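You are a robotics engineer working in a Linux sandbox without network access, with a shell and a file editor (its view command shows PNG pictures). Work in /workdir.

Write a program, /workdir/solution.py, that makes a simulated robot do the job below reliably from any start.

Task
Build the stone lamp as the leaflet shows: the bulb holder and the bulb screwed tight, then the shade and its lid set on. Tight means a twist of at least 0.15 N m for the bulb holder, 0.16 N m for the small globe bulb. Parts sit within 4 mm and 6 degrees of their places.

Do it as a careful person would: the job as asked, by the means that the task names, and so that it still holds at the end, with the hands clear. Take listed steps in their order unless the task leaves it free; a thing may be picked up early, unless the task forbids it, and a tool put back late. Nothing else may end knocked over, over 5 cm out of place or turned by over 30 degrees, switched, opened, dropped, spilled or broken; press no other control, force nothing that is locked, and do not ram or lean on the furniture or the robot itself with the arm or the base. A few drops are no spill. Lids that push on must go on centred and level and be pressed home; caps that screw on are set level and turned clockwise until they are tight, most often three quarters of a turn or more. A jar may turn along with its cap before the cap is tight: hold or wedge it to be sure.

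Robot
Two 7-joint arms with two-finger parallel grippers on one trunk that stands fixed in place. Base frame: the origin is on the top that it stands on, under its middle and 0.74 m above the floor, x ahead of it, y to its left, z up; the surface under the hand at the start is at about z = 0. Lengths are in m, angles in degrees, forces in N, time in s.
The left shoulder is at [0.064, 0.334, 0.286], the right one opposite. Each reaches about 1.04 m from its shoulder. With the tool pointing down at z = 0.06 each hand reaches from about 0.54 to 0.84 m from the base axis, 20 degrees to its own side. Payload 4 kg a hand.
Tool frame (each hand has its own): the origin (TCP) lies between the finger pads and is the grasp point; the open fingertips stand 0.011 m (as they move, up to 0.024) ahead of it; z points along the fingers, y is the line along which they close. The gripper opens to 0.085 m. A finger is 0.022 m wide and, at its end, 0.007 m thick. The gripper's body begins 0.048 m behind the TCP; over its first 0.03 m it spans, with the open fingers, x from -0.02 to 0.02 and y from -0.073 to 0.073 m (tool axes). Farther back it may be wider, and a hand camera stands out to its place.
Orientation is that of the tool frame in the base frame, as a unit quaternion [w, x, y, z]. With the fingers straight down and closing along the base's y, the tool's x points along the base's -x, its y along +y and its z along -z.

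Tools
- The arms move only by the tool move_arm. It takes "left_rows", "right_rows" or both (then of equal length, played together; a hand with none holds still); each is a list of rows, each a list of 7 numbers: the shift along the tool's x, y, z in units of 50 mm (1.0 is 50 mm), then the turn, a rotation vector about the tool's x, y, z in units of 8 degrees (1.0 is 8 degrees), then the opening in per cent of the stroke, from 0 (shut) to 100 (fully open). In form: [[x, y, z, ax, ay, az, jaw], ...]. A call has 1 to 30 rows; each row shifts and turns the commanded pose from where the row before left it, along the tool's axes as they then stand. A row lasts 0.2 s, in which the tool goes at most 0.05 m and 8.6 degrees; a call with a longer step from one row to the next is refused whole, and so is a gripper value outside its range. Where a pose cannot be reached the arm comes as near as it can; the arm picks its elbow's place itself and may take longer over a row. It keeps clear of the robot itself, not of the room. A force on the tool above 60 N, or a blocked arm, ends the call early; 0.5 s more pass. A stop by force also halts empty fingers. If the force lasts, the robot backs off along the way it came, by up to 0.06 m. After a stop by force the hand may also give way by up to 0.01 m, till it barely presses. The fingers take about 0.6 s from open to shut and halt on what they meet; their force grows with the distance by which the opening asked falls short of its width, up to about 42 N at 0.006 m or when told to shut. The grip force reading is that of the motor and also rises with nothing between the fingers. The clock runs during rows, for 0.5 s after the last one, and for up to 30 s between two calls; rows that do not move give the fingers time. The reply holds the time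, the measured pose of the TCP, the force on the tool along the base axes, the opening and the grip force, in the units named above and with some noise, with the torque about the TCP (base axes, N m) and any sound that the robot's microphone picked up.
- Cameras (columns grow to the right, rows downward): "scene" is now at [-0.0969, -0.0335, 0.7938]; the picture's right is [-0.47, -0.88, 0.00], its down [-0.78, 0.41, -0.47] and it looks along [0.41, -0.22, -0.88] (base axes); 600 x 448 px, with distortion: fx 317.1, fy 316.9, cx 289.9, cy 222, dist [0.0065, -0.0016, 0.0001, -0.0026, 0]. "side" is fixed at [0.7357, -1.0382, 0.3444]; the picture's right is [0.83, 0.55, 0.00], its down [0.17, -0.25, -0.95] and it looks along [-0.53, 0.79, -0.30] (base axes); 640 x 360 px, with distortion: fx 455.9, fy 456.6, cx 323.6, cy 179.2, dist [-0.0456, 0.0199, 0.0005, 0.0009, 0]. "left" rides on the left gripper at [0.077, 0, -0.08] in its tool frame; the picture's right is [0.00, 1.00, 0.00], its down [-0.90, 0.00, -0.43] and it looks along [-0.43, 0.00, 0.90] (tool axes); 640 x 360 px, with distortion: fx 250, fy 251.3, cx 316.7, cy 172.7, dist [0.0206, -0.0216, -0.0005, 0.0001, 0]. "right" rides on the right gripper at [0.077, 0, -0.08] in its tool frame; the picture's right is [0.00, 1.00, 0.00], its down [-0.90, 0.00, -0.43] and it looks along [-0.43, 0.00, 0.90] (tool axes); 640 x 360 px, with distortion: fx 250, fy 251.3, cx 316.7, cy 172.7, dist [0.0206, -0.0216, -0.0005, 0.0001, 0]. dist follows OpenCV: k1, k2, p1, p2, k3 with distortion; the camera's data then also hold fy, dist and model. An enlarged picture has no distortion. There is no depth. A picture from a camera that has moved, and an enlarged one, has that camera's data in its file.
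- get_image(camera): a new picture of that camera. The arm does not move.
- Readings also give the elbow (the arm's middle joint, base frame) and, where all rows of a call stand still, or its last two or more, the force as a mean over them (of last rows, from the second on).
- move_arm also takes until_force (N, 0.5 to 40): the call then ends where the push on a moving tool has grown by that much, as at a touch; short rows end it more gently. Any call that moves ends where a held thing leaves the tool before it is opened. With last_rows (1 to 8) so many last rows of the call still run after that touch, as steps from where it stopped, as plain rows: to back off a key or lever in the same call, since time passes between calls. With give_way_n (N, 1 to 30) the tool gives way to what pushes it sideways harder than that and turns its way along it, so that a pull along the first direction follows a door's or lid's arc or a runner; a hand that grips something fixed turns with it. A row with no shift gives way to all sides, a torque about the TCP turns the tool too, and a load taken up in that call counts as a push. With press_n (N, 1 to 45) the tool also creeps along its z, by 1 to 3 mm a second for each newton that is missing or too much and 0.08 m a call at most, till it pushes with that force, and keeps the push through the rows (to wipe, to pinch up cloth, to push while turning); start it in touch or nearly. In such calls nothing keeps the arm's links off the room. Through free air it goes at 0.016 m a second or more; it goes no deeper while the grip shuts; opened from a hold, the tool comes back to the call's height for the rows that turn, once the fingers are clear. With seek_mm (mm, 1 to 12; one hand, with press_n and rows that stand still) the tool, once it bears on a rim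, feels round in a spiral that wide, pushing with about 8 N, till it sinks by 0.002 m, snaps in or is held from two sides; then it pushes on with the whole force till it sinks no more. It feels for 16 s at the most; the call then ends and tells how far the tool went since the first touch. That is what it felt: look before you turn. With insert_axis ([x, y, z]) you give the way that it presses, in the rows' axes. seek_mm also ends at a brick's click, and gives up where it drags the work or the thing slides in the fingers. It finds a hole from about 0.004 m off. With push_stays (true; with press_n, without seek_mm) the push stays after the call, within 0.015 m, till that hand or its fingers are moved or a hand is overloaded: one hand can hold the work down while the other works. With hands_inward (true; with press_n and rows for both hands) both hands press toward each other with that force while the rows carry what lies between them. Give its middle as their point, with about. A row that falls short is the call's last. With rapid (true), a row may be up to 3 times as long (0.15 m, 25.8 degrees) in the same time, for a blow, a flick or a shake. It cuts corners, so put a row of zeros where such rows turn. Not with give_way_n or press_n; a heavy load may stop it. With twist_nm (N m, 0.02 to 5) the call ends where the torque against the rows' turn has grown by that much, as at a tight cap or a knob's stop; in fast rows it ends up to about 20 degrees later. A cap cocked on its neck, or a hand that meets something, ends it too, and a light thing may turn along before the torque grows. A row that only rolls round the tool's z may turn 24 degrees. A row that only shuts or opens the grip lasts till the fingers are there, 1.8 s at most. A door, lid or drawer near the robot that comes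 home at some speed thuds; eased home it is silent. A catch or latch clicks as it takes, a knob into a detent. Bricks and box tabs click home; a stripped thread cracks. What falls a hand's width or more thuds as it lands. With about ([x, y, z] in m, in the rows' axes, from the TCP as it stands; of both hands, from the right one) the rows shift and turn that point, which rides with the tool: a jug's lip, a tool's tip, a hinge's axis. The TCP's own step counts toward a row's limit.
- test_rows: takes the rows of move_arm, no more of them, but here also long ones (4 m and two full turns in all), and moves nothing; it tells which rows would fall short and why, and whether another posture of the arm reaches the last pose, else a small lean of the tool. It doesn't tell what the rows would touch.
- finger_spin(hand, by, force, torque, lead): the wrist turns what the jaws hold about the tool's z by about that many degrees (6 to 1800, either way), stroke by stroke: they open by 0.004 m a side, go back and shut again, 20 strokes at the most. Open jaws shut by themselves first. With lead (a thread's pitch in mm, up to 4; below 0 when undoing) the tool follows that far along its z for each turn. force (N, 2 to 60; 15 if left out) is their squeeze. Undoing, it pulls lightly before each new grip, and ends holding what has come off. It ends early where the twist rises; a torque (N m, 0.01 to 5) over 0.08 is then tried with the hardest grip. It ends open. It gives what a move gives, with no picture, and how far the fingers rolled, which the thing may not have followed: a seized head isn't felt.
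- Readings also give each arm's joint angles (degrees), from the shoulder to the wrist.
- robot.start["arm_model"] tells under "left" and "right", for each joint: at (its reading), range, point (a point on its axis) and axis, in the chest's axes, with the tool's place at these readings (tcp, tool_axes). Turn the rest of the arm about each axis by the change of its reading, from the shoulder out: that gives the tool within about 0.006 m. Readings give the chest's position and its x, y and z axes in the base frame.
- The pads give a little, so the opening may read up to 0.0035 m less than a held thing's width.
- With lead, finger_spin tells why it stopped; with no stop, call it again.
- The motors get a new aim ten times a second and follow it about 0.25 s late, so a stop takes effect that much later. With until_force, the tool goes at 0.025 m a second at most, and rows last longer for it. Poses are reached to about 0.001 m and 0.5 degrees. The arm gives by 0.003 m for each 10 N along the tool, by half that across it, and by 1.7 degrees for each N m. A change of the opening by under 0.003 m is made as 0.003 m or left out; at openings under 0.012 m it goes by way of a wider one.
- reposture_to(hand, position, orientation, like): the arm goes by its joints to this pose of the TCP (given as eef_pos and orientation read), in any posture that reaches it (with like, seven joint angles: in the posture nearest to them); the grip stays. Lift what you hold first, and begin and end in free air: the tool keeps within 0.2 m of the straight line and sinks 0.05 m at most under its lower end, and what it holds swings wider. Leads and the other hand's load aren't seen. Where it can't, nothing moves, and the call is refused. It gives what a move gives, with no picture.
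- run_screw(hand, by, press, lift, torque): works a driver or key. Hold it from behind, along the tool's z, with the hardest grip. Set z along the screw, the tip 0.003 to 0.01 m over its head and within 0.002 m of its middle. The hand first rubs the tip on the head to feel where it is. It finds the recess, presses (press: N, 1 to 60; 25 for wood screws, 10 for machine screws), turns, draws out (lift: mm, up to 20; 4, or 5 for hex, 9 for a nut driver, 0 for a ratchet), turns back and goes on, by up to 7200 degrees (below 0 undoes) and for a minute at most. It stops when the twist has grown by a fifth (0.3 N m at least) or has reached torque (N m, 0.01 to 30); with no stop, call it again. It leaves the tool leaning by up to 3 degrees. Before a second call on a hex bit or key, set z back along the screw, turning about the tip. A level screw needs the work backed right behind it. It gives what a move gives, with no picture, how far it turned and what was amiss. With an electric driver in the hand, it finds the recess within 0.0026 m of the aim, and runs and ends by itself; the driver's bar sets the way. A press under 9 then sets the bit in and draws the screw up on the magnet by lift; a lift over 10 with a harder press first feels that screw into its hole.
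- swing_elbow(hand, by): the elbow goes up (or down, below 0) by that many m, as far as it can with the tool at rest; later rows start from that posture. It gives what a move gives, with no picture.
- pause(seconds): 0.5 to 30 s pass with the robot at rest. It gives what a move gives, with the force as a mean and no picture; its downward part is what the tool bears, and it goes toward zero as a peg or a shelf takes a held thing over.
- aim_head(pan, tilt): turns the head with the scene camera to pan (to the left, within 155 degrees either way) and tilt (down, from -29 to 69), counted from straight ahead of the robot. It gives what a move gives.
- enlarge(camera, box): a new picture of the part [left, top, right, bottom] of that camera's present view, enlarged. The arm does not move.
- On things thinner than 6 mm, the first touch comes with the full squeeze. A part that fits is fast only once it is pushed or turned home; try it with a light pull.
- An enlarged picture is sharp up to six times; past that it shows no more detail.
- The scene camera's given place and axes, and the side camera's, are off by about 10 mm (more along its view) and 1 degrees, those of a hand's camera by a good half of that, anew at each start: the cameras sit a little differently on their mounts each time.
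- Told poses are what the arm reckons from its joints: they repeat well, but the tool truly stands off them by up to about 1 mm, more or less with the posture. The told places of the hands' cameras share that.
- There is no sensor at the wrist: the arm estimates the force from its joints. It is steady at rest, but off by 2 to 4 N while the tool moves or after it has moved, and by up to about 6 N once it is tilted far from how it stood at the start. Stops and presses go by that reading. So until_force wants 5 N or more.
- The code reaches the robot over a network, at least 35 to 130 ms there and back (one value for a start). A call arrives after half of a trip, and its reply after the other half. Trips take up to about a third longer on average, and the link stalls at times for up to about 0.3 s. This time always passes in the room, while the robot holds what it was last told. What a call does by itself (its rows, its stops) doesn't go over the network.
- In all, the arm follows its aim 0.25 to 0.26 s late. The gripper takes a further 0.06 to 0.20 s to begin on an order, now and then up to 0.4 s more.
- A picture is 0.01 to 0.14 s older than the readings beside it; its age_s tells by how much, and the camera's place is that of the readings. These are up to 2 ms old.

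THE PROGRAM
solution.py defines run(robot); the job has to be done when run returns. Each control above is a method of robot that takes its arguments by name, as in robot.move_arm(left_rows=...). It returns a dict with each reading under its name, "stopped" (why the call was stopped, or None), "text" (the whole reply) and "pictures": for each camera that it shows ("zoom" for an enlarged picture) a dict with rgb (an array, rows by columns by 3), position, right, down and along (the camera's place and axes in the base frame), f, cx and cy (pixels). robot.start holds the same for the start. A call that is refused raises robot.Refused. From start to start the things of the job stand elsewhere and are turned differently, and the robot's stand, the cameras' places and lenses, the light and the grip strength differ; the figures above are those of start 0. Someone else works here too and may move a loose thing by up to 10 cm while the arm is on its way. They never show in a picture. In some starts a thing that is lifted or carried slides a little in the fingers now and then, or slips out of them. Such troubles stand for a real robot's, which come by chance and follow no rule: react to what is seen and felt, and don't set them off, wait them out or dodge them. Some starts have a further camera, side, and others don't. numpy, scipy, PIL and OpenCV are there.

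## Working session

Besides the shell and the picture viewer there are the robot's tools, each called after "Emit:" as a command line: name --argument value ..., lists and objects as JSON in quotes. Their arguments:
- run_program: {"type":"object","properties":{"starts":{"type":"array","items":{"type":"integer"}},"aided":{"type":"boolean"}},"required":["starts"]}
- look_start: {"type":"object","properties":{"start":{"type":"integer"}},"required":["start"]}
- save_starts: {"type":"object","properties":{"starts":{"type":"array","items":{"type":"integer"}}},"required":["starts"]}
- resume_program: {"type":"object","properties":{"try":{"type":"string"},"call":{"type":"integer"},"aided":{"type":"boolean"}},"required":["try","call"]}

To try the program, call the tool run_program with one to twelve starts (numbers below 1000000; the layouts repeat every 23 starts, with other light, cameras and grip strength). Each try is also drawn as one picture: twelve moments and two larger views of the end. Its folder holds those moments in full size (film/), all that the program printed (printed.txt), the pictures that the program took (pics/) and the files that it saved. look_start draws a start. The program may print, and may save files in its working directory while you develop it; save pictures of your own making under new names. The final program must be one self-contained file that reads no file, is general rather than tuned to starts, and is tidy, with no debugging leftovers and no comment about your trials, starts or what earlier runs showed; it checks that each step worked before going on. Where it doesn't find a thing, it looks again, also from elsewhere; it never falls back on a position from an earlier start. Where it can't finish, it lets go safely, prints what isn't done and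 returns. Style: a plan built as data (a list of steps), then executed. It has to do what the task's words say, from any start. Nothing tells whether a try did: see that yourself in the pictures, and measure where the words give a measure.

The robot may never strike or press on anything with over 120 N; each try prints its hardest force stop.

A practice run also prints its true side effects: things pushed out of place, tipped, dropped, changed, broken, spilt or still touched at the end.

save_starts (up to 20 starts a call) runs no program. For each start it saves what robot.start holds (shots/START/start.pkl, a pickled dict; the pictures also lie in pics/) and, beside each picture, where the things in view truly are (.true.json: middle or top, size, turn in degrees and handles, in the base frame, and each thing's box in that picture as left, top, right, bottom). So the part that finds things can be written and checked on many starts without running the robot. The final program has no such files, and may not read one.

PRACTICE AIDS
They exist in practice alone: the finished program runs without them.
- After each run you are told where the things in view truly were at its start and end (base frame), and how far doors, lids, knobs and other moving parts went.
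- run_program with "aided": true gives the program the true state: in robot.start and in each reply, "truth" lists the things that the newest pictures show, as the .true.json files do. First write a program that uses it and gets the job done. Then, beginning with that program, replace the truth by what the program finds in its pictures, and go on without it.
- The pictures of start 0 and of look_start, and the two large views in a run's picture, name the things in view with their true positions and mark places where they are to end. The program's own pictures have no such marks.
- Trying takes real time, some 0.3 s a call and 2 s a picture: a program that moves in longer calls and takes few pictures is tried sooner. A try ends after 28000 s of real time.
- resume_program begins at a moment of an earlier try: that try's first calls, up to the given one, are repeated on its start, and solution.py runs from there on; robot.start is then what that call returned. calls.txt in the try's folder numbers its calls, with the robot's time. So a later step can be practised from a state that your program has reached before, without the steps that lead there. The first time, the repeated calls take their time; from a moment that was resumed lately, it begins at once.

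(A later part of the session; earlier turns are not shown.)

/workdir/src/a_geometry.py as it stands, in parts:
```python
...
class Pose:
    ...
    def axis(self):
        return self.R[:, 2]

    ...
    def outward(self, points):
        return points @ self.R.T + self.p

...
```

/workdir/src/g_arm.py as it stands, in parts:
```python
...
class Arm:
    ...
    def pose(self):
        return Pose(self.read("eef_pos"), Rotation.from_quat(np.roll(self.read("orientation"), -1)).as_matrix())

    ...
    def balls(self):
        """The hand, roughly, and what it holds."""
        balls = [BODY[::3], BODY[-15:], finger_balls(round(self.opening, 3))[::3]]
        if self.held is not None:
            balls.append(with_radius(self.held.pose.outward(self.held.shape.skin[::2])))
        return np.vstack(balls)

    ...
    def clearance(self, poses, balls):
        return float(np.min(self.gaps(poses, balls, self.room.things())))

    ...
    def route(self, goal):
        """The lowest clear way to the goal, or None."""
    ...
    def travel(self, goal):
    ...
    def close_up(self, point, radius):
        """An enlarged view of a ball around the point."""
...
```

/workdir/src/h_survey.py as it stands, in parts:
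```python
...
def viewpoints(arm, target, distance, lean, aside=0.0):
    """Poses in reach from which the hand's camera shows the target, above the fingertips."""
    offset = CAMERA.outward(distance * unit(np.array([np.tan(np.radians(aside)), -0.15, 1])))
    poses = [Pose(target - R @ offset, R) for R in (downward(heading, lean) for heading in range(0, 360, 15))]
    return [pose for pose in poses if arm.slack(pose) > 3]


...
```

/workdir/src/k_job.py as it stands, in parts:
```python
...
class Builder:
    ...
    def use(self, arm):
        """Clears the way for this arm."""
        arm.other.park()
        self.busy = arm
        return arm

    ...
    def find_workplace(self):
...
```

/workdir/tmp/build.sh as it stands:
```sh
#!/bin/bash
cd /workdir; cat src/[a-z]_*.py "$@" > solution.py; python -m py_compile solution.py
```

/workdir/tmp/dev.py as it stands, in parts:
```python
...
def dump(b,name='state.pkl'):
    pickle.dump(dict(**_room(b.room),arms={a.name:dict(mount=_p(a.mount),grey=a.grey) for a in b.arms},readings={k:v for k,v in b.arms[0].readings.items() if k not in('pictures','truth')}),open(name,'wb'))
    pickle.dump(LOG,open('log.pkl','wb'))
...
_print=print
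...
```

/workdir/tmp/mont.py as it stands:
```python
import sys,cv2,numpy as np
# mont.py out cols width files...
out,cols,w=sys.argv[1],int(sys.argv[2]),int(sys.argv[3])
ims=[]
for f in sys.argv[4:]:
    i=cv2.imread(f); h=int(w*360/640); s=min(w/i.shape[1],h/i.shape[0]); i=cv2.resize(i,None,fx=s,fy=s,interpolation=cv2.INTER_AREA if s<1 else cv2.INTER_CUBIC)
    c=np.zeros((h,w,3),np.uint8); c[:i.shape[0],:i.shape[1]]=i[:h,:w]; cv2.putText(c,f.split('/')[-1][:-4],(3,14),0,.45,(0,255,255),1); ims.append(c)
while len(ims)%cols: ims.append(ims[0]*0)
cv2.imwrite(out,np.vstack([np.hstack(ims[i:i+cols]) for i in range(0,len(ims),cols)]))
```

View /workdir/tmp/a.png

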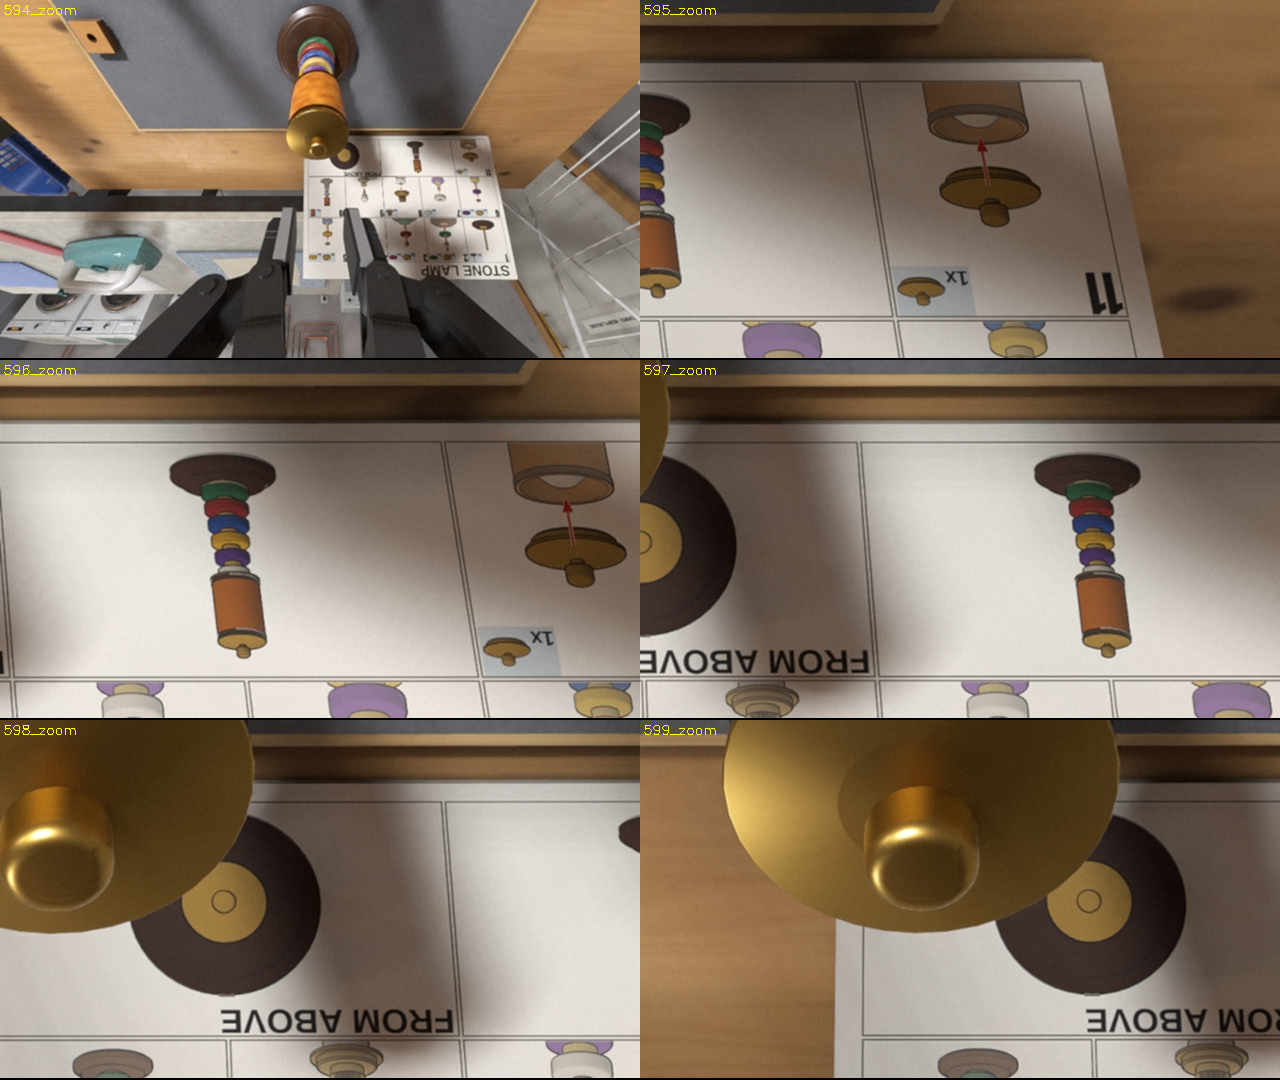

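```bash
cd /workdir && cat > tmp/x7.py <<'E'
def run(robot):
    b=Builder(robot); room=b.room
    try:
        b.find_workplace(); arm=b.use(b.arms[1])
        def on(u,v): return room.leaflet.outward(np.array([v*.5,u,v*.866]))
        for u,v in ((.035,.06),(.155,.06),(-.08,.14),(-.16,.14)):
            for d,lean in product((.15,.18,.22),(65,55,45)):
                P=[p for p in viewpoints(arm,on(u,v),d,lean) if p.R[0,0]>0 and abs(p.R[1,0])<.2 and p.axis[0]>0 and arm.clearance([p],arm.balls())>.015 and arm.route(p)]
                if P: arm.travel(P[0]); break
            _print(d,lean,arm.pose.p)
            arm.close_up(on(u,v),.05); arm.close_up(on(u,v+.012),.02)
    finally: dump(b)
E
tmp/build.sh tmp/dev.py tmp/x7.py
```

```text
(no output)
```

Emit:
run_program --starts '[5]' --aided true

```text
start 5: the program ran to its end; ended at 24 s after 19 calls; force stops 0; side effects: none; picture: runs/024_start5/film.png
truly, at the start (base frame, m): green stone disc middle [0.473, 0.005, 0.019], turned -62.0 degrees; brass spacer middle [0.523, -0.297, 0.005], turned -18.0 degrees; red stone disc middle [0.383, 0.119, 0.016], turned 149.0 degrees; brass spacer middle [0.408, -0.409, 0.017], turned 167.0 degrees; blue stone disc middle [0.451, -0.135, 0.019], turned 177.0 degrees; brass spacer middle [0.341, -0.405, 0.017], turned -176.0 degrees; yellow stone disc middle [0.483, 0.138, 0.007], turned 85.0 degrees; brass spacer middle [0.469, -0.284, 0.017], turned 173.0 degrees; purple stone disc middle [0.245, 0.053, 0.017], turned 140.0 degrees; brass spacer middle [0.419, -0.633, 0.005], turned 64.0 degrees; white stone disc middle [0.238, -0.108, 0.014], turned -95.0 degrees; amber lamp shade middle [0.338, -0.333, 0.051], turned 76.0 degrees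; brass shade lid middle [0.392, -0.478, 0.026], turned -90.0 degrees; bulb holder middle [0.302, -0.47, 0.03], turned -90.0 degrees; small globe bulb middle [0.555, -0.518, 0.014], turned -100.0 degrees; lamp leaflet middle [0.627, -0.03, 0.133], turned -90.0 degrees
truly, at the end (base frame, m): green stone disc middle [0.473, 0.005, 0.019], turned -62.0 degrees; brass spacer middle [0.523, -0.297, 0.005], turned -18.0 degrees; red stone disc middle [0.383, 0.119, 0.016], turned 149.0 degrees; brass spacer middle [0.408, -0.409, 0.017], turned 167.0 degrees; blue stone disc middle [0.451, -0.135, 0.019], turned 177.0 degrees; brass spacer middle [0.341, -0.405, 0.017], turned -176.0 degrees; yellow stone disc middle [0.483, 0.138, 0.007], turned 85.0 degrees; brass spacer middle [0.469, -0.284, 0.017], turned 173.0 degrees; purple stone disc middle [0.245, 0.053, 0.017], turned 140.0 degrees; brass spacer middle [0.419, -0.633, 0.005], turned 64.0 degrees; white stone disc middle [0.238, -0.108, 0.014], turned -95.0 degrees; amber lamp shade middle [0.338, -0.333, 0.051], turned 76.0 degrees; brass shade lid middle [0.392, -0.478, 0.026], turned -90.0 degrees; bulb holder middle [0.302, -0.47, 0.03], turned -90.0 degrees; small globe bulb middle [0.555, -0.518, 0.014], turned -100.0 degrees; lamp leaflet middle [0.627, -0.03, 0.133], turned -90.0 degrees
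0.15 55 [0.4929 0.0191 0.0601]
0.15 65 [0.4889 0.121  0.0498]
0.15 55 [ 0.5335 -0.0972  0.1297]
0.15 45 [ 0.536  -0.1761  0.1429]
```

```bash
cd /workdir && python3 tmp/mont.py tmp/a.png 2 640 $(ls runs/024_start5/pics/*zoom.png | tail -8) && python3 -c "
import cv2; i=cv2.imread('tmp/a.png'); cv2.imwrite('tmp/a.png',cv2.convertScaleAbs(i[::-1,::-1],alpha=1.3))"
```

```text
(no output)
```

View /workdir/tmp/a.png

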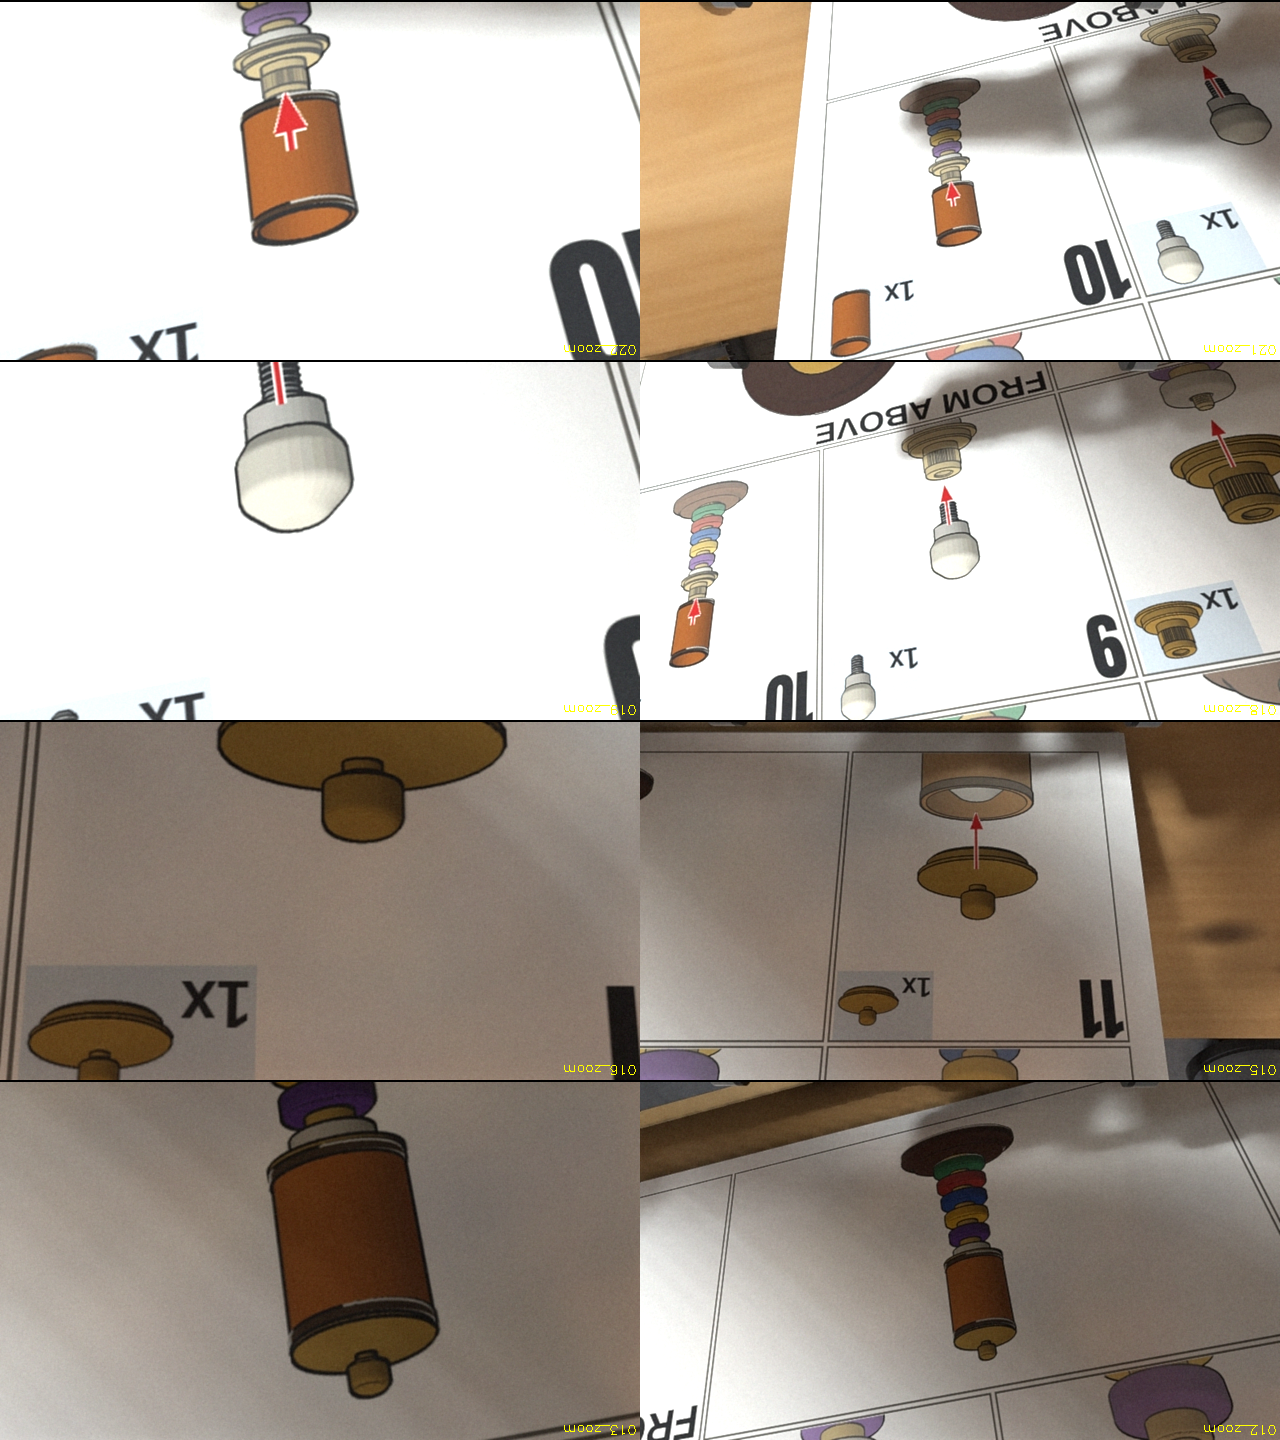

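```bash
cd /workdir && ls && ls src tmp runs && wc -l src/*.py
```

```text
__pycache__
pics
runs
shots
solution.py
src
start0
tmp
runs:
003_start7
004_start7
005_start8
006_start8
007_start0
008_start0
009_start0
009_start1
009_start10
009_start11
009_start2
009_start3
009_start4
009_start5
009_start6
009_start7
009_start8
009_start9
010_start0
011_start0
012_start0
013_start4
014_start4
015_start4
016_start0
017_start0
018_start4
019_start0
019_start2
019_start3
019_start6
019_start8
020_start0
020_start4
021_start0
021_start4
022_start4
023_start4
024_start5

src:
a_geometry.py
b_shapes.py
c_vision.py
d_hand.py
e_room.py
f_find.py
g_arm.py
h_survey.py
i_scan.py
j_plan.py
k_job.py

tmp:
a.png
base.py
build.sh
chroma.py
dev.py
gt.pkl
k.py
leaf.py
load.py
lst.py
m0.png
m1.png
m2.png
mk.sh
mont.py
mounts.pkl
probe_lib.py
prof.py
res.py
restore.py
sh.py
t1.py
t10.py
t11.py
t12.py
t13.py
t14.py
t15.py
t2.py
t3.py
t4.py
t5.py
t6.py
t7.py
t8.py
t9.py
x1.py
x2.py
x3.py
x4.py
x5.py
x6.py
x7.py
xlib.py
  116 src/a_geometry.py
  121 src/b_shapes.py
  192 src/c_vision.py
   58 src/d_hand.py
  117 src/e_room.py
   66 src/f_find.py
  228 src/g_arm.py
  166 src/h_survey.py
   71 src/i_scan.py
  194 src/j_plan.py
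  364 src/k_job.py
 1693 total
```

```bash
cd /workdir && cat src/a_*.py src/b_*.py src/c_*.py
```

```text
"""Builds the stone lamp: stones and spacers onto the rod, then holder, bulb, shade and lid.

All lengths are in metres and all angles in degrees, except in the profiles (millimetres).
"""
from dataclasses import dataclass, field
from functools import lru_cache
from itertools import product

import cv2
import numpy as np
from scipy.spatial.transform import Rotation

UP = np.array([0.0, 0.0, 1.0])


class Trouble(Exception):
    """A step did not work out; the message says what was seen or felt."""


class Lost(Trouble):
    """A part is not to be found anywhere."""


# ----------------------------------------------------------------------------- geometry

def unit(v):
    return v / (np.linalg.norm(v, axis=-1, keepdims=True) + 1e-12)


def turn(vector):
    return Rotation.from_rotvec(vector).as_matrix()


def rot_z(degrees):
    c, s = np.cos(np.radians(degrees)), np.sin(np.radians(degrees))
    return np.array([[c, -s, 0], [s, c, 0], [0, 0, 1]])


def rot_y(degrees):
    c, s = np.cos(np.radians(degrees)), np.sin(np.radians(degrees))
    return np.array([[c, 0, s], [0, 1, 0], [-s, 0, c]])


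def angle_between(a, b):
    return float(np.degrees(np.arccos(np.clip(unit(a) @ unit(b), -1, 1))))


def wrap(degrees):
    return (degrees + 180) % 360 - 180


def upright_on(axis):
    """The smallest rotation that takes the vertical to this axis."""
    hinge = np.cross(UP, axis)
    if np.linalg.norm(hinge) < 1e-9:
        return np.eye(3) if axis[2] > 0 else rot_y(180)
    return turn(unit(hinge) * np.radians(angle_between(UP, axis)))


def direction(heading, lean):
    """The unit vector that leans from the vertical toward a compass heading."""
    return rot_z(heading) @ rot_y(lean) @ UP


def downward(heading, lean=0.0):
    """Tool orientation: fingers down, camera toward the heading; a lean lifts the camera."""
    return rot_z(heading) @ np.diag([1.0, -1.0, -1.0]) @ rot_y(lean)


@dataclass
class Pose:
    p: np.ndarray
    R: np.ndarray = field(default_factory=lambda: np.eye(3))

    def __matmul__(self, other):
        return Pose(self.p + self.R @ other.p, self.R @ other.R)

    @property
    def axis(self):
        return self.R[:, 2]

    @property
    def tilt(self):
        return angle_between(self.axis, UP)

    def inverse(self):
        return Pose(-self.R.T @ self.p, self.R.T)

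    def outward(self, points):
        return points @ self.R.T + self.p

    def inward(self, points):
        return (points - self.p) @ self.R

    def shifted(self, shift):
        return Pose(self.p + shift, self.R)

    def raised(self, height):
        return self.shifted(height * UP)

    def toward(self, other, share):
        swing = Rotation.from_matrix(self.R.T @ other.R).as_rotvec()
        return Pose(self.p + share * (other.p - self.p), self.R @ turn(share * swing))

    def gap(self, other):
        """Distance and angle to another pose."""
        swing = Rotation.from_matrix(self.R.T @ other.R).magnitude()
        return float(np.linalg.norm(other.p - self.p)), float(np.degrees(swing))


def box_distance(points, middle, half):
    """Signed distance of points from boxes that lie along the axes."""
    q = np.abs(points - middle) - half
    return np.linalg.norm(np.maximum(q, 0), axis=-1) + np.minimum(q.max(axis=-1), 0)


# ----------------------------------------------------------------------------- the parts

class Shape:
    """A turned part. The profile lists (radius, height) counter-clockwise from the underside;
    a third entry marks a corner that shows as a line even where it is no outline. The band
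    (radius, from, to) is where the pads take it, and lying is its tilt once it has fallen over."""

    CELL, BORDER = 0.0001, 0.01

    def __init__(self, paint, profile, band=(0, 0, 0), lying=(), flips=False):
        self.paint, self.band, self.lying, self.flips = paint, np.array(band) / 1000, lying, flips
        self.corners = np.array([c[:2] for c in profile], float) / 1000
        self.sharp = np.array([len(c) > 2 for c in profile])
        self.radius, self.height = self.corners.max(axis=0)
        self.size = float(np.hypot(2 * self.radius, self.height))
        self.sides = np.roll(self.corners, -1, axis=0) - self.corners
        self.normals = unit(self.sides[:, ::-1] * [1, -1])
        self.extent = np.array([self.radius + self.BORDER, self.height + 2 * self.BORDER])
        solid = np.zeros((self.extent[::-1] / self.CELL + 2).astype(int), np.uint8)
        cv2.fillPoly(solid, [np.round((self.corners + [0, self.BORDER]) / self.CELL).astype(np.int32)], 1)
        outside, inside = (cv2.distanceTransform(m, cv2.DIST_L2, 5) for m in (1 - solid, solid))
        self.section = (outside - inside) * self.CELL
        self.skin = self._skin()

    def _skin(self, spacing=0.005):
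        rings = []
        for corner, side in zip(self.corners, self.sides):
            for share in np.arange(0, 1, spacing / max(np.linalg.norm(side), spacing)):
                r, z = corner + share * side
                a = np.linspace(0, 2 * np.pi, max(1, int(2.4 * np.pi * r / spacing)), endpoint=False)
                rings.append(np.column_stack([r * np.cos(a), r * np.sin(a), z + 0 * a]))
        return np.vstack(rings)

    def middle(self, pose):
        return pose.p + pose.axis * self.height / 2

    def lowest(self, pose):
        upness = pose.axis[2]
        return pose.p[2] + np.min(self.corners @ [-np.sqrt(max(0, 1 - upness ** 2)), upness])

    def flipped(self, pose):
        return pose @ Pose(self.height * UP, rot_y(180))

    def distance(self, points):
        """Signed distance of points (in the part's frame) from the part."""
        r, z = np.hypot(points[..., 0], points[..., 1]), points[..., 2] + self.BORDER
        near_r, near_z = np.minimum(r, self.extent[0]), np.clip(z, 0, self.extent[1])
        within = self.section[(near_z / self.CELL + 0.5).astype(int), (near_r / self.CELL + 0.5).astype(int)]
        return within + np.hypot(r - near_r, z - near_z)

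    def blocks(self, points, rays, length=None):
        """Whether rays from these points run through the part (its own frame)."""
        steps = np.concatenate([np.arange(0.0006, 0.005, 0.0007), np.arange(0.005, length or self.size, 0.0018)])
        return (self.distance(points[:, None] + steps[:, None] * rays[:, None]) < -0.00025).any(axis=1)

    def lines(self, eye, spacing):
        """Points of the lines seen from the eye, the direction across each line, and which of
        the points lie on the outline against the background (all in the part's frame)."""
        far, facing = np.hypot(eye[0], eye[1]) + 1e-9, np.arctan2(eye[1], eye[0])
        counts = np.where(self.corners[:, 0] > 0, np.maximum(12, 2 * np.pi * self.corners[:, 0] / spacing), 0).astype(int)
        ring = np.repeat(np.arange(len(counts)), counts)
        around = np.concatenate([(np.arange(n) + 0.5) * 2 * np.pi / n for n in counts if n])
        sight = np.column_stack([far * np.cos(around), np.full(len(ring), eye[2])]) - self.corners[ring]
        after, before = self.normals[ring], self.normals[ring - 1]
        shows_after, shows_before = (sight * after).sum(1) > 0, (sight * before).sum(1) > 0
        bulges = before[:, 0] * after[:, 1] > before[:, 1] * after[:, 0]
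        rim = (shows_after != shows_before) & bulges
        keep = rim | (shows_after & shows_before & self.sharp[ring])
        spots, angles, rims = [self.corners[ring][keep]], [around[keep]], [rim[keep]]
        normals, slopes = [(after + before)[keep]], [np.zeros((keep.sum(), 2))]
        for corner, side, normal in zip(self.corners, self.sides, self.normals):
            n = int(np.linalg.norm(side) / spacing)
            cosine = (corner @ normal - normal[1] * eye[2]) / (normal[0] * far + 1e-12)
            if n and normal[0] > 0 and corner[0] > 0 and abs(cosine) < 1:
                spots.append(np.tile(corner + np.outer((np.arange(n) + 0.5) / n, side), (2, 1)))
                angles.append(np.repeat([np.arccos(cosine), -np.arccos(cosine)], n))
                rims.append(np.ones(2 * n, bool))
                normals.append(np.tile(normal, (2 * n, 1)))
                slopes.append(np.tile(side, (2 * n, 1)))
        a, rim, slopes = np.concatenate(angles) + facing, np.concatenate(rims), np.vstack(slopes)

        def spun(rz):
            return np.column_stack([rz[:, 0] * np.cos(a), rz[:, 0] * np.sin(a), rz[:, 1]])

        points = spun(np.vstack(spots))
        along = np.where(slopes.any(axis=1)[:, None], spun(slopes), np.column_stack([-np.sin(a), np.cos(a), 0 * a]))
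        rays = unit(eye - points)
        across = unit(np.cross(rays, along))
        across *= np.where((across * spun(np.vstack(normals))).sum(1) < 0, -1, 1)[:, None]
        seen = ~self.blocks(points, rays)
        points, across, rays, rim = points[seen], across[seen], rays[seen], rim[seen]
        return points, across, rim & ~self.blocks(points + 0.0006 * across, -rays)


def ring(paint, radius, height, round_off, bore, chamfer):
    """A ring with rounded outer edges and a chamfered bore."""
    a = np.radians([0, 30, 60, 90])
    low = [(radius - round_off * (1 - np.sin(t)), round_off * (1 - np.cos(t))) for t in a]
    high = [(r, height - z) for r, z in low[::-1]]
    inner = [(bore + chamfer, height, 1), (bore, height - chamfer, 1), (bore, chamfer, 1), (bore + chamfer, 0, 1)]
    return Shape(paint, low + high + inner, (radius, 0.7 * round_off, height - 0.7 * round_off), (90,), flips=True)


STONES = {"green": 29, "red": 27, "blue": 25, "yellow": 23, "purple": 21, "white": 19}
SHAPES = {f"{colour} stone": ring(colour, radius, 13, 2.5, 5.4, 0.6) for colour, radius in STONES.items()}
SHAPES.update({
    "spacer": ring("brass", 10.9, 8.9, 1.1, 5.5, 0.7),
    "holder": Shape("brass", [(5.3, 0, 1), (29.2, 0), (29.2, 3, 1), (24.8, 3), (24.8, 9.2, 1), (23.5, 10.8), (13.4, 11),
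                              (13.8, 19), (13.8, 31), (13.4, 35.1), (12.4, 36.2, 1), (7, 36.2, 1), (6.0, 35.1, 1),
                              (6.0, 20)], (13.8, 15, 35), (116,)),
    "bulb": Shape("white", [(0, 0), (2.5, 0), (5.4, 2.8), (5.4, 15, 1), (12, 19.2, 1), (12.4, 28.4, 1), (16.5, 35.5, 1),
                            (16.5, 47.6, 1), (8.7, 55.9), (0, 57.9)], (16.5, 35.5, 47.6), (75, 95)),
    "shade": Shape("amber", [(25.5, 0, 1), (28.8, 0, 1), (28.8, 78, 1), (25.5, 78, 1)], (29, 45, 78), (90,), flips=True),
    "lid": Shape("brass", [(0, 0), (23.4, 0), (25, 1.5, 1), (25, 7), (28.8, 7), (28.8, 8.8), (4, 14), (4, 16.3),
                           (7.8, 18.4), (7.8, 26.2), (6.2, 27.9, 1), (0, 27.9)], (7.9, 18.4, 26.2), (140,)),
})
FOOT = Shape("brown", [(0, 0), (63, 0), (64.7, 2), (64.7, 12), (63, 14.6), (55.5, 18), (52, 23, 1), (0, 23)])
ROD = Shape("brass", [(0, 23), (20, 23), (21, 24.6), (21, 26.2), (19, 27.4), (4.9, 29.5), (4.9, 157.2), (3.9, 160, 1),
                      (0, 160)])


# ----------------------------------------------------------------------------- seeing

def ramp(x, low, high):
    return np.clip((x - low) / (high - low), 0, 1)


def tones(rgb, grey, floor=6.0):
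    """Lightness, warmth and goldenness, all counted from the board's grey. Shadows leave the
    last two nearly alone; wood is warm but not golden, brass is both."""
    r, g, b = np.moveaxis(np.log(rgb + floor) - np.log(grey + floor), -1, 0)
    return (r + g + b) / 3, r - b, g - b - 0.62 * (r - b)


def paint_share(paint, light, warm, gold):
    """How well pixels match a paint, from 0 to 1."""
    if paint in ("brass", "yellow"):
        return ramp(gold, 0.05, 0.11) * ramp(warm, 0.25, 0.5)
    if paint == "amber":
        return ramp(warm - 0.4 * light, 1.2, 1.45) * ramp(gold, -0.33, -0.25) * ramp(gold, 0.13, 0.08)
    if paint == "green":
        return ramp(gold, 0.15, 0.3) * ramp(warm, 0.25, 0.0)
    if paint == "red":
        return ramp(gold, -0.2, -0.35) * ramp(warm, 0.35, 0.6) * ramp(light, -1.5, -1.2)
    if paint == "blue":
        return ramp(warm, -0.25, -0.45) * ramp(gold, -0.22, -0.12)
    if paint == "purple":
        return ramp(gold, -0.12, -0.25) * ramp(warm, 0.2, 0.0)
    if paint == "white":
        pale = ramp(light + 2.5 * np.minimum(warm, 0.35), 0.2, 0.45)
        return pale * ramp(np.abs(gold), 0.1, 0.06) * ramp(warm + 0.35 * np.maximum(light, 0), 0.56, 0.44)
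    if paint == "brown":
        return ramp(gold, 0.0, -0.04) * ramp(warm, 0.2, 0.35) * ramp(light, 0.2, -0.1)
    return ramp(warm, 0.45, 0.2) * ramp(np.abs(gold), 0.12, 0.06)


class View:
    """One picture, with the camera's pose, and the tool and jaws that may hide things in it."""

    def __init__(self, picture, grey, mount=None, tool=None, opening=0.0):
        axes = np.column_stack([picture[key] for key in ("right", "down", "along")])
        self.told = Pose(np.array(picture["position"], float), Rotation.from_matrix(axes).as_matrix())
        self.mount = mount or Pose(np.zeros(3))
        self.f, self.centre = picture["f"], np.array([picture["cx"], picture["cy"]])
        self.rgb = cv2.GaussianBlur(np.asarray(picture["rgb"], np.float32), (0, 0), 0.8)
        self.grey, self.tool, self.opening = np.asarray(grey, np.float32), tool, opening
        self.cache = {}

    @property
    def camera(self):
        return self.told @ self.mount

    def project(self, points):
        q = self.camera.inward(points)
        return self.centre + self.f * q[..., :2] / np.maximum(q[..., 2:], 1e-3)

    def ground(self, pixel, height):
        """The point at this height that a pixel shows."""
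        ray = self.camera.R @ np.append((np.asarray(pixel) - self.centre) / self.f, 1)
        return self.camera.p + ray * (height - self.camera.p[2]) / min(ray[2], -1e-3)

    def shows(self, points, margin=0.0015):
        """Which points lie in the picture and are not behind the fingers."""
        uv = self.project(points)
        inside = ((uv > 2) & (uv < np.array(self.rgb.shape[1::-1]) - 3)).all(axis=-1)
        if self.tool is None:
            return inside
        eye = self.tool.inward(self.camera.p)
        rays = self.tool.inward(points) - eye
        rays[np.abs(rays) < 1e-9] = 1e-9
        for middle, half in zip(*finger_boxes(self.opening)):
            ends = (middle - eye - half - margin) / rays, (middle - eye + half + margin) / rays
            enter, leave = np.minimum(*ends).max(axis=-1), np.maximum(*ends).min(axis=-1)
            inside &= (enter > leave) | (enter > 1.2)
        return inside

    def sample(self, image, points):
        uv = self.project(points).astype(np.float32)
        return cv2.remap(image, uv[..., 0], uv[..., 1], cv2.INTER_LINEAR, borderMode=cv2.BORDER_REPLICATE)

    def paint(self, paint):
        if paint not in self.cache:
            self.cache[paint] = paint_share(paint, *tones(self.rgb, self.grey)).astype(np.float32)
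        return self.cache[paint]

    def layers(self, paint, pixels):
        """Tones and the paint's share as one image, smoothed for steps of so many pixels."""
        blur = int(np.log2(max(pixels, 1)) + 0.5)
        if (paint, blur) not in self.cache:
            light, warm, gold = tones(self.rgb, self.grey, 20.0)
            image = np.dstack([0.7 * light, warm, 3.5 * gold, self.paint(paint)]).astype(np.float32)
            self.cache[paint, blur] = cv2.GaussianBlur(image, (0, 0), 0.5 * 2 ** blur) if blur else image
        return self.cache[paint, blur]


def find_edges(view, paint, points, across, outline, reach):
    """For each point of a line, how far across it the picture's edge lies, and how plain it is."""
    pixel = np.median(view.camera.inward(points)[:, 2]) / view.f
    step = max(pixel * 0.8, reach / 9)
    count = max(3, int(round(reach / step)))
    steps = np.arange(-count - 1, count + 2)
    strip = view.sample(view.layers(paint, step / pixel), points[:, None] + (steps * step)[:, None] * across[:, None])
    change = strip[:, 2:] - strip[:, :-2]
    contrast = np.linalg.norm(change[..., :3], axis=-1)
    plain = contrast / (contrast + 0.1)
    plain[outline] = 0.6 * plain[outline] + 0.5 * np.clip(-2 * change[outline, :, 3], -0.5, 1)
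    inner = contrast[:, 1:-1]
    peaks = (inner >= contrast[:, :-2]) & (inner >= contrast[:, 2:])
    merit = peaks * np.maximum(plain[:, 1:-1], 0) * (1 - 0.5 * (steps[2:-2] / count) ** 2)
    rows, best = np.arange(len(points)), merit.argmax(axis=1)
    before, at, after = (contrast[rows, best + k] for k in range(3))
    fine = np.clip(0.5 * (after - before) / np.maximum(2 * at - before - after, 1e-6), -0.5, 0.5)
    return (steps[2:-2][best] + fine) * step, (peaks * np.maximum(plain[:, 1:-1], 0))[rows, best], pixel


def match(shape, pose, view, reach, spacing, hidden=None):
    """Pairs the part's lines with the picture's edges: points, directions, offsets, weights,
    which of the points are outline, and the size of a pixel."""
    points, across, outline = shape.lines(pose.inward(view.camera.p), spacing)
    points, across = pose.outward(points), across @ pose.R.T
    seen = view.shows(points)
    if hidden is not None:
        seen &= ~hidden(view, points)
    if seen.sum() < 8:
        return np.zeros((0, 3)), np.zeros((0, 3)), np.zeros(0), np.zeros(0), np.zeros(0, bool), 0.001
    points, across, outline = points[seen], across[seen], outline[seen]
    offsets, plain, pixel = find_edges(view, shape.paint, points, across, outline, reach)
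    return points, across, offsets, plain * np.where(outline, 1.0, 0.6), outline, pixel


def solve(rows, offsets, weights, reach, firm_rows, firm_offsets):
    """Robust least squares over the edges, together with some firm equations."""
    step = np.zeros(rows.shape[1])
    for width in (0.8, 0.4, 0.25):
        w = weights / (1 + ((offsets - rows @ step) / (width * reach)) ** 2) ** 2
        step = np.linalg.solve(rows.T @ (rows * w[:, None]) + firm_rows.T @ firm_rows,
                               rows.T @ (w * offsets) + firm_rows.T @ firm_offsets)
    return step


COARSE = (0.007, 0.004, 0.0025, 0.0015)
FINE = (0.002, 0.0012, 0.0008, 0.0006, 0.0006)
LEVEL = np.eye(3)[:2]
CHANCE_EDGE = 0.15


def fit(shape, pose, view, reaches, floor=None, square_to=(), hidden=None):
    """Moves the pose till the part's lines lie on the picture's edges. With a floor, the part
    rests on that height. Its axis stays at right angles to the given directions."""
    for reach in reaches:
        spacing = shape.radius / (5 if reach > 0.002 else 10)
        points, across, offsets, weights, *_ = match(shape, pose, view, reach, spacing, hidden)
        middle, hinges = shape.middle(pose), pose.R[:, :2] / shape.radius
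        rows = np.hstack([across, np.cross(points - middle, across) @ hinges])
        firm, wanted = list(np.diag([0.1, 0.1, 0.1, 0.3, 0.3])), [0.0] * 5
        for way in square_to:
            firm.append([0, 0, 0, *np.cross(pose.axis, way) @ hinges])
            wanted.append(-pose.axis @ way)
        if floor is not None:
            firm.append([0, 0, 30, 0, 0])
            wanted.append(30 * (floor - shape.lowest(pose)))
        step = solve(rows, offsets, weights, reach, np.array(firm), np.array(wanted))
        R = turn(hinges @ step[3:]) @ pose.R
        pose = Pose(middle + step[:3] - R[:, 2] * shape.height / 2, R)
    return pose


def silhouette(shape, pose, view):
    """The pixels that the part covers."""
    a = np.linspace(0, 2 * np.pi, 32, endpoint=False)
    r, z = shape.corners.T[:, :, None]
    rings = view.project(pose.outward(np.stack([r * np.cos(a), r * np.sin(a), z + 0 * a], axis=-1)))
    rings = np.clip(np.round(rings), -5000, 5000).astype(np.int32)
    mask = np.zeros(view.rgb.shape[:2], np.uint8)
    for pair in zip(rings, np.roll(rings, 1, axis=0)):
        cv2.fillConvexPoly(mask, cv2.convexHull(np.vstack(pair)), 1)
    return mask > 0


def agreement(shape, pose, view, hidden=None, reach=0.001):
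    """How much of the part's lines lies on edges in the picture, as a share of its outline."""
    _, _, offsets, weights, outline, pixel = match(shape, pose, view, reach, shape.radius / 10, hidden)
    found = weights / (1 + (offsets / (reach / 4 + 0.6 * pixel)) ** 2)
    return float(np.sum(found - CHANCE_EDGE) / max(outline.sum(), 50))


def resting(shape, view, pixel, axis, floor):
    """The pose with this axis that rests on the floor and shows its middle at the pixel."""
    pose = Pose(np.zeros(3), upright_on(axis))
    rise = shape.middle(pose)[2] - shape.lowest(pose)
    return pose.shifted(view.ground(pixel, floor + rise) - shape.middle(pose))
```

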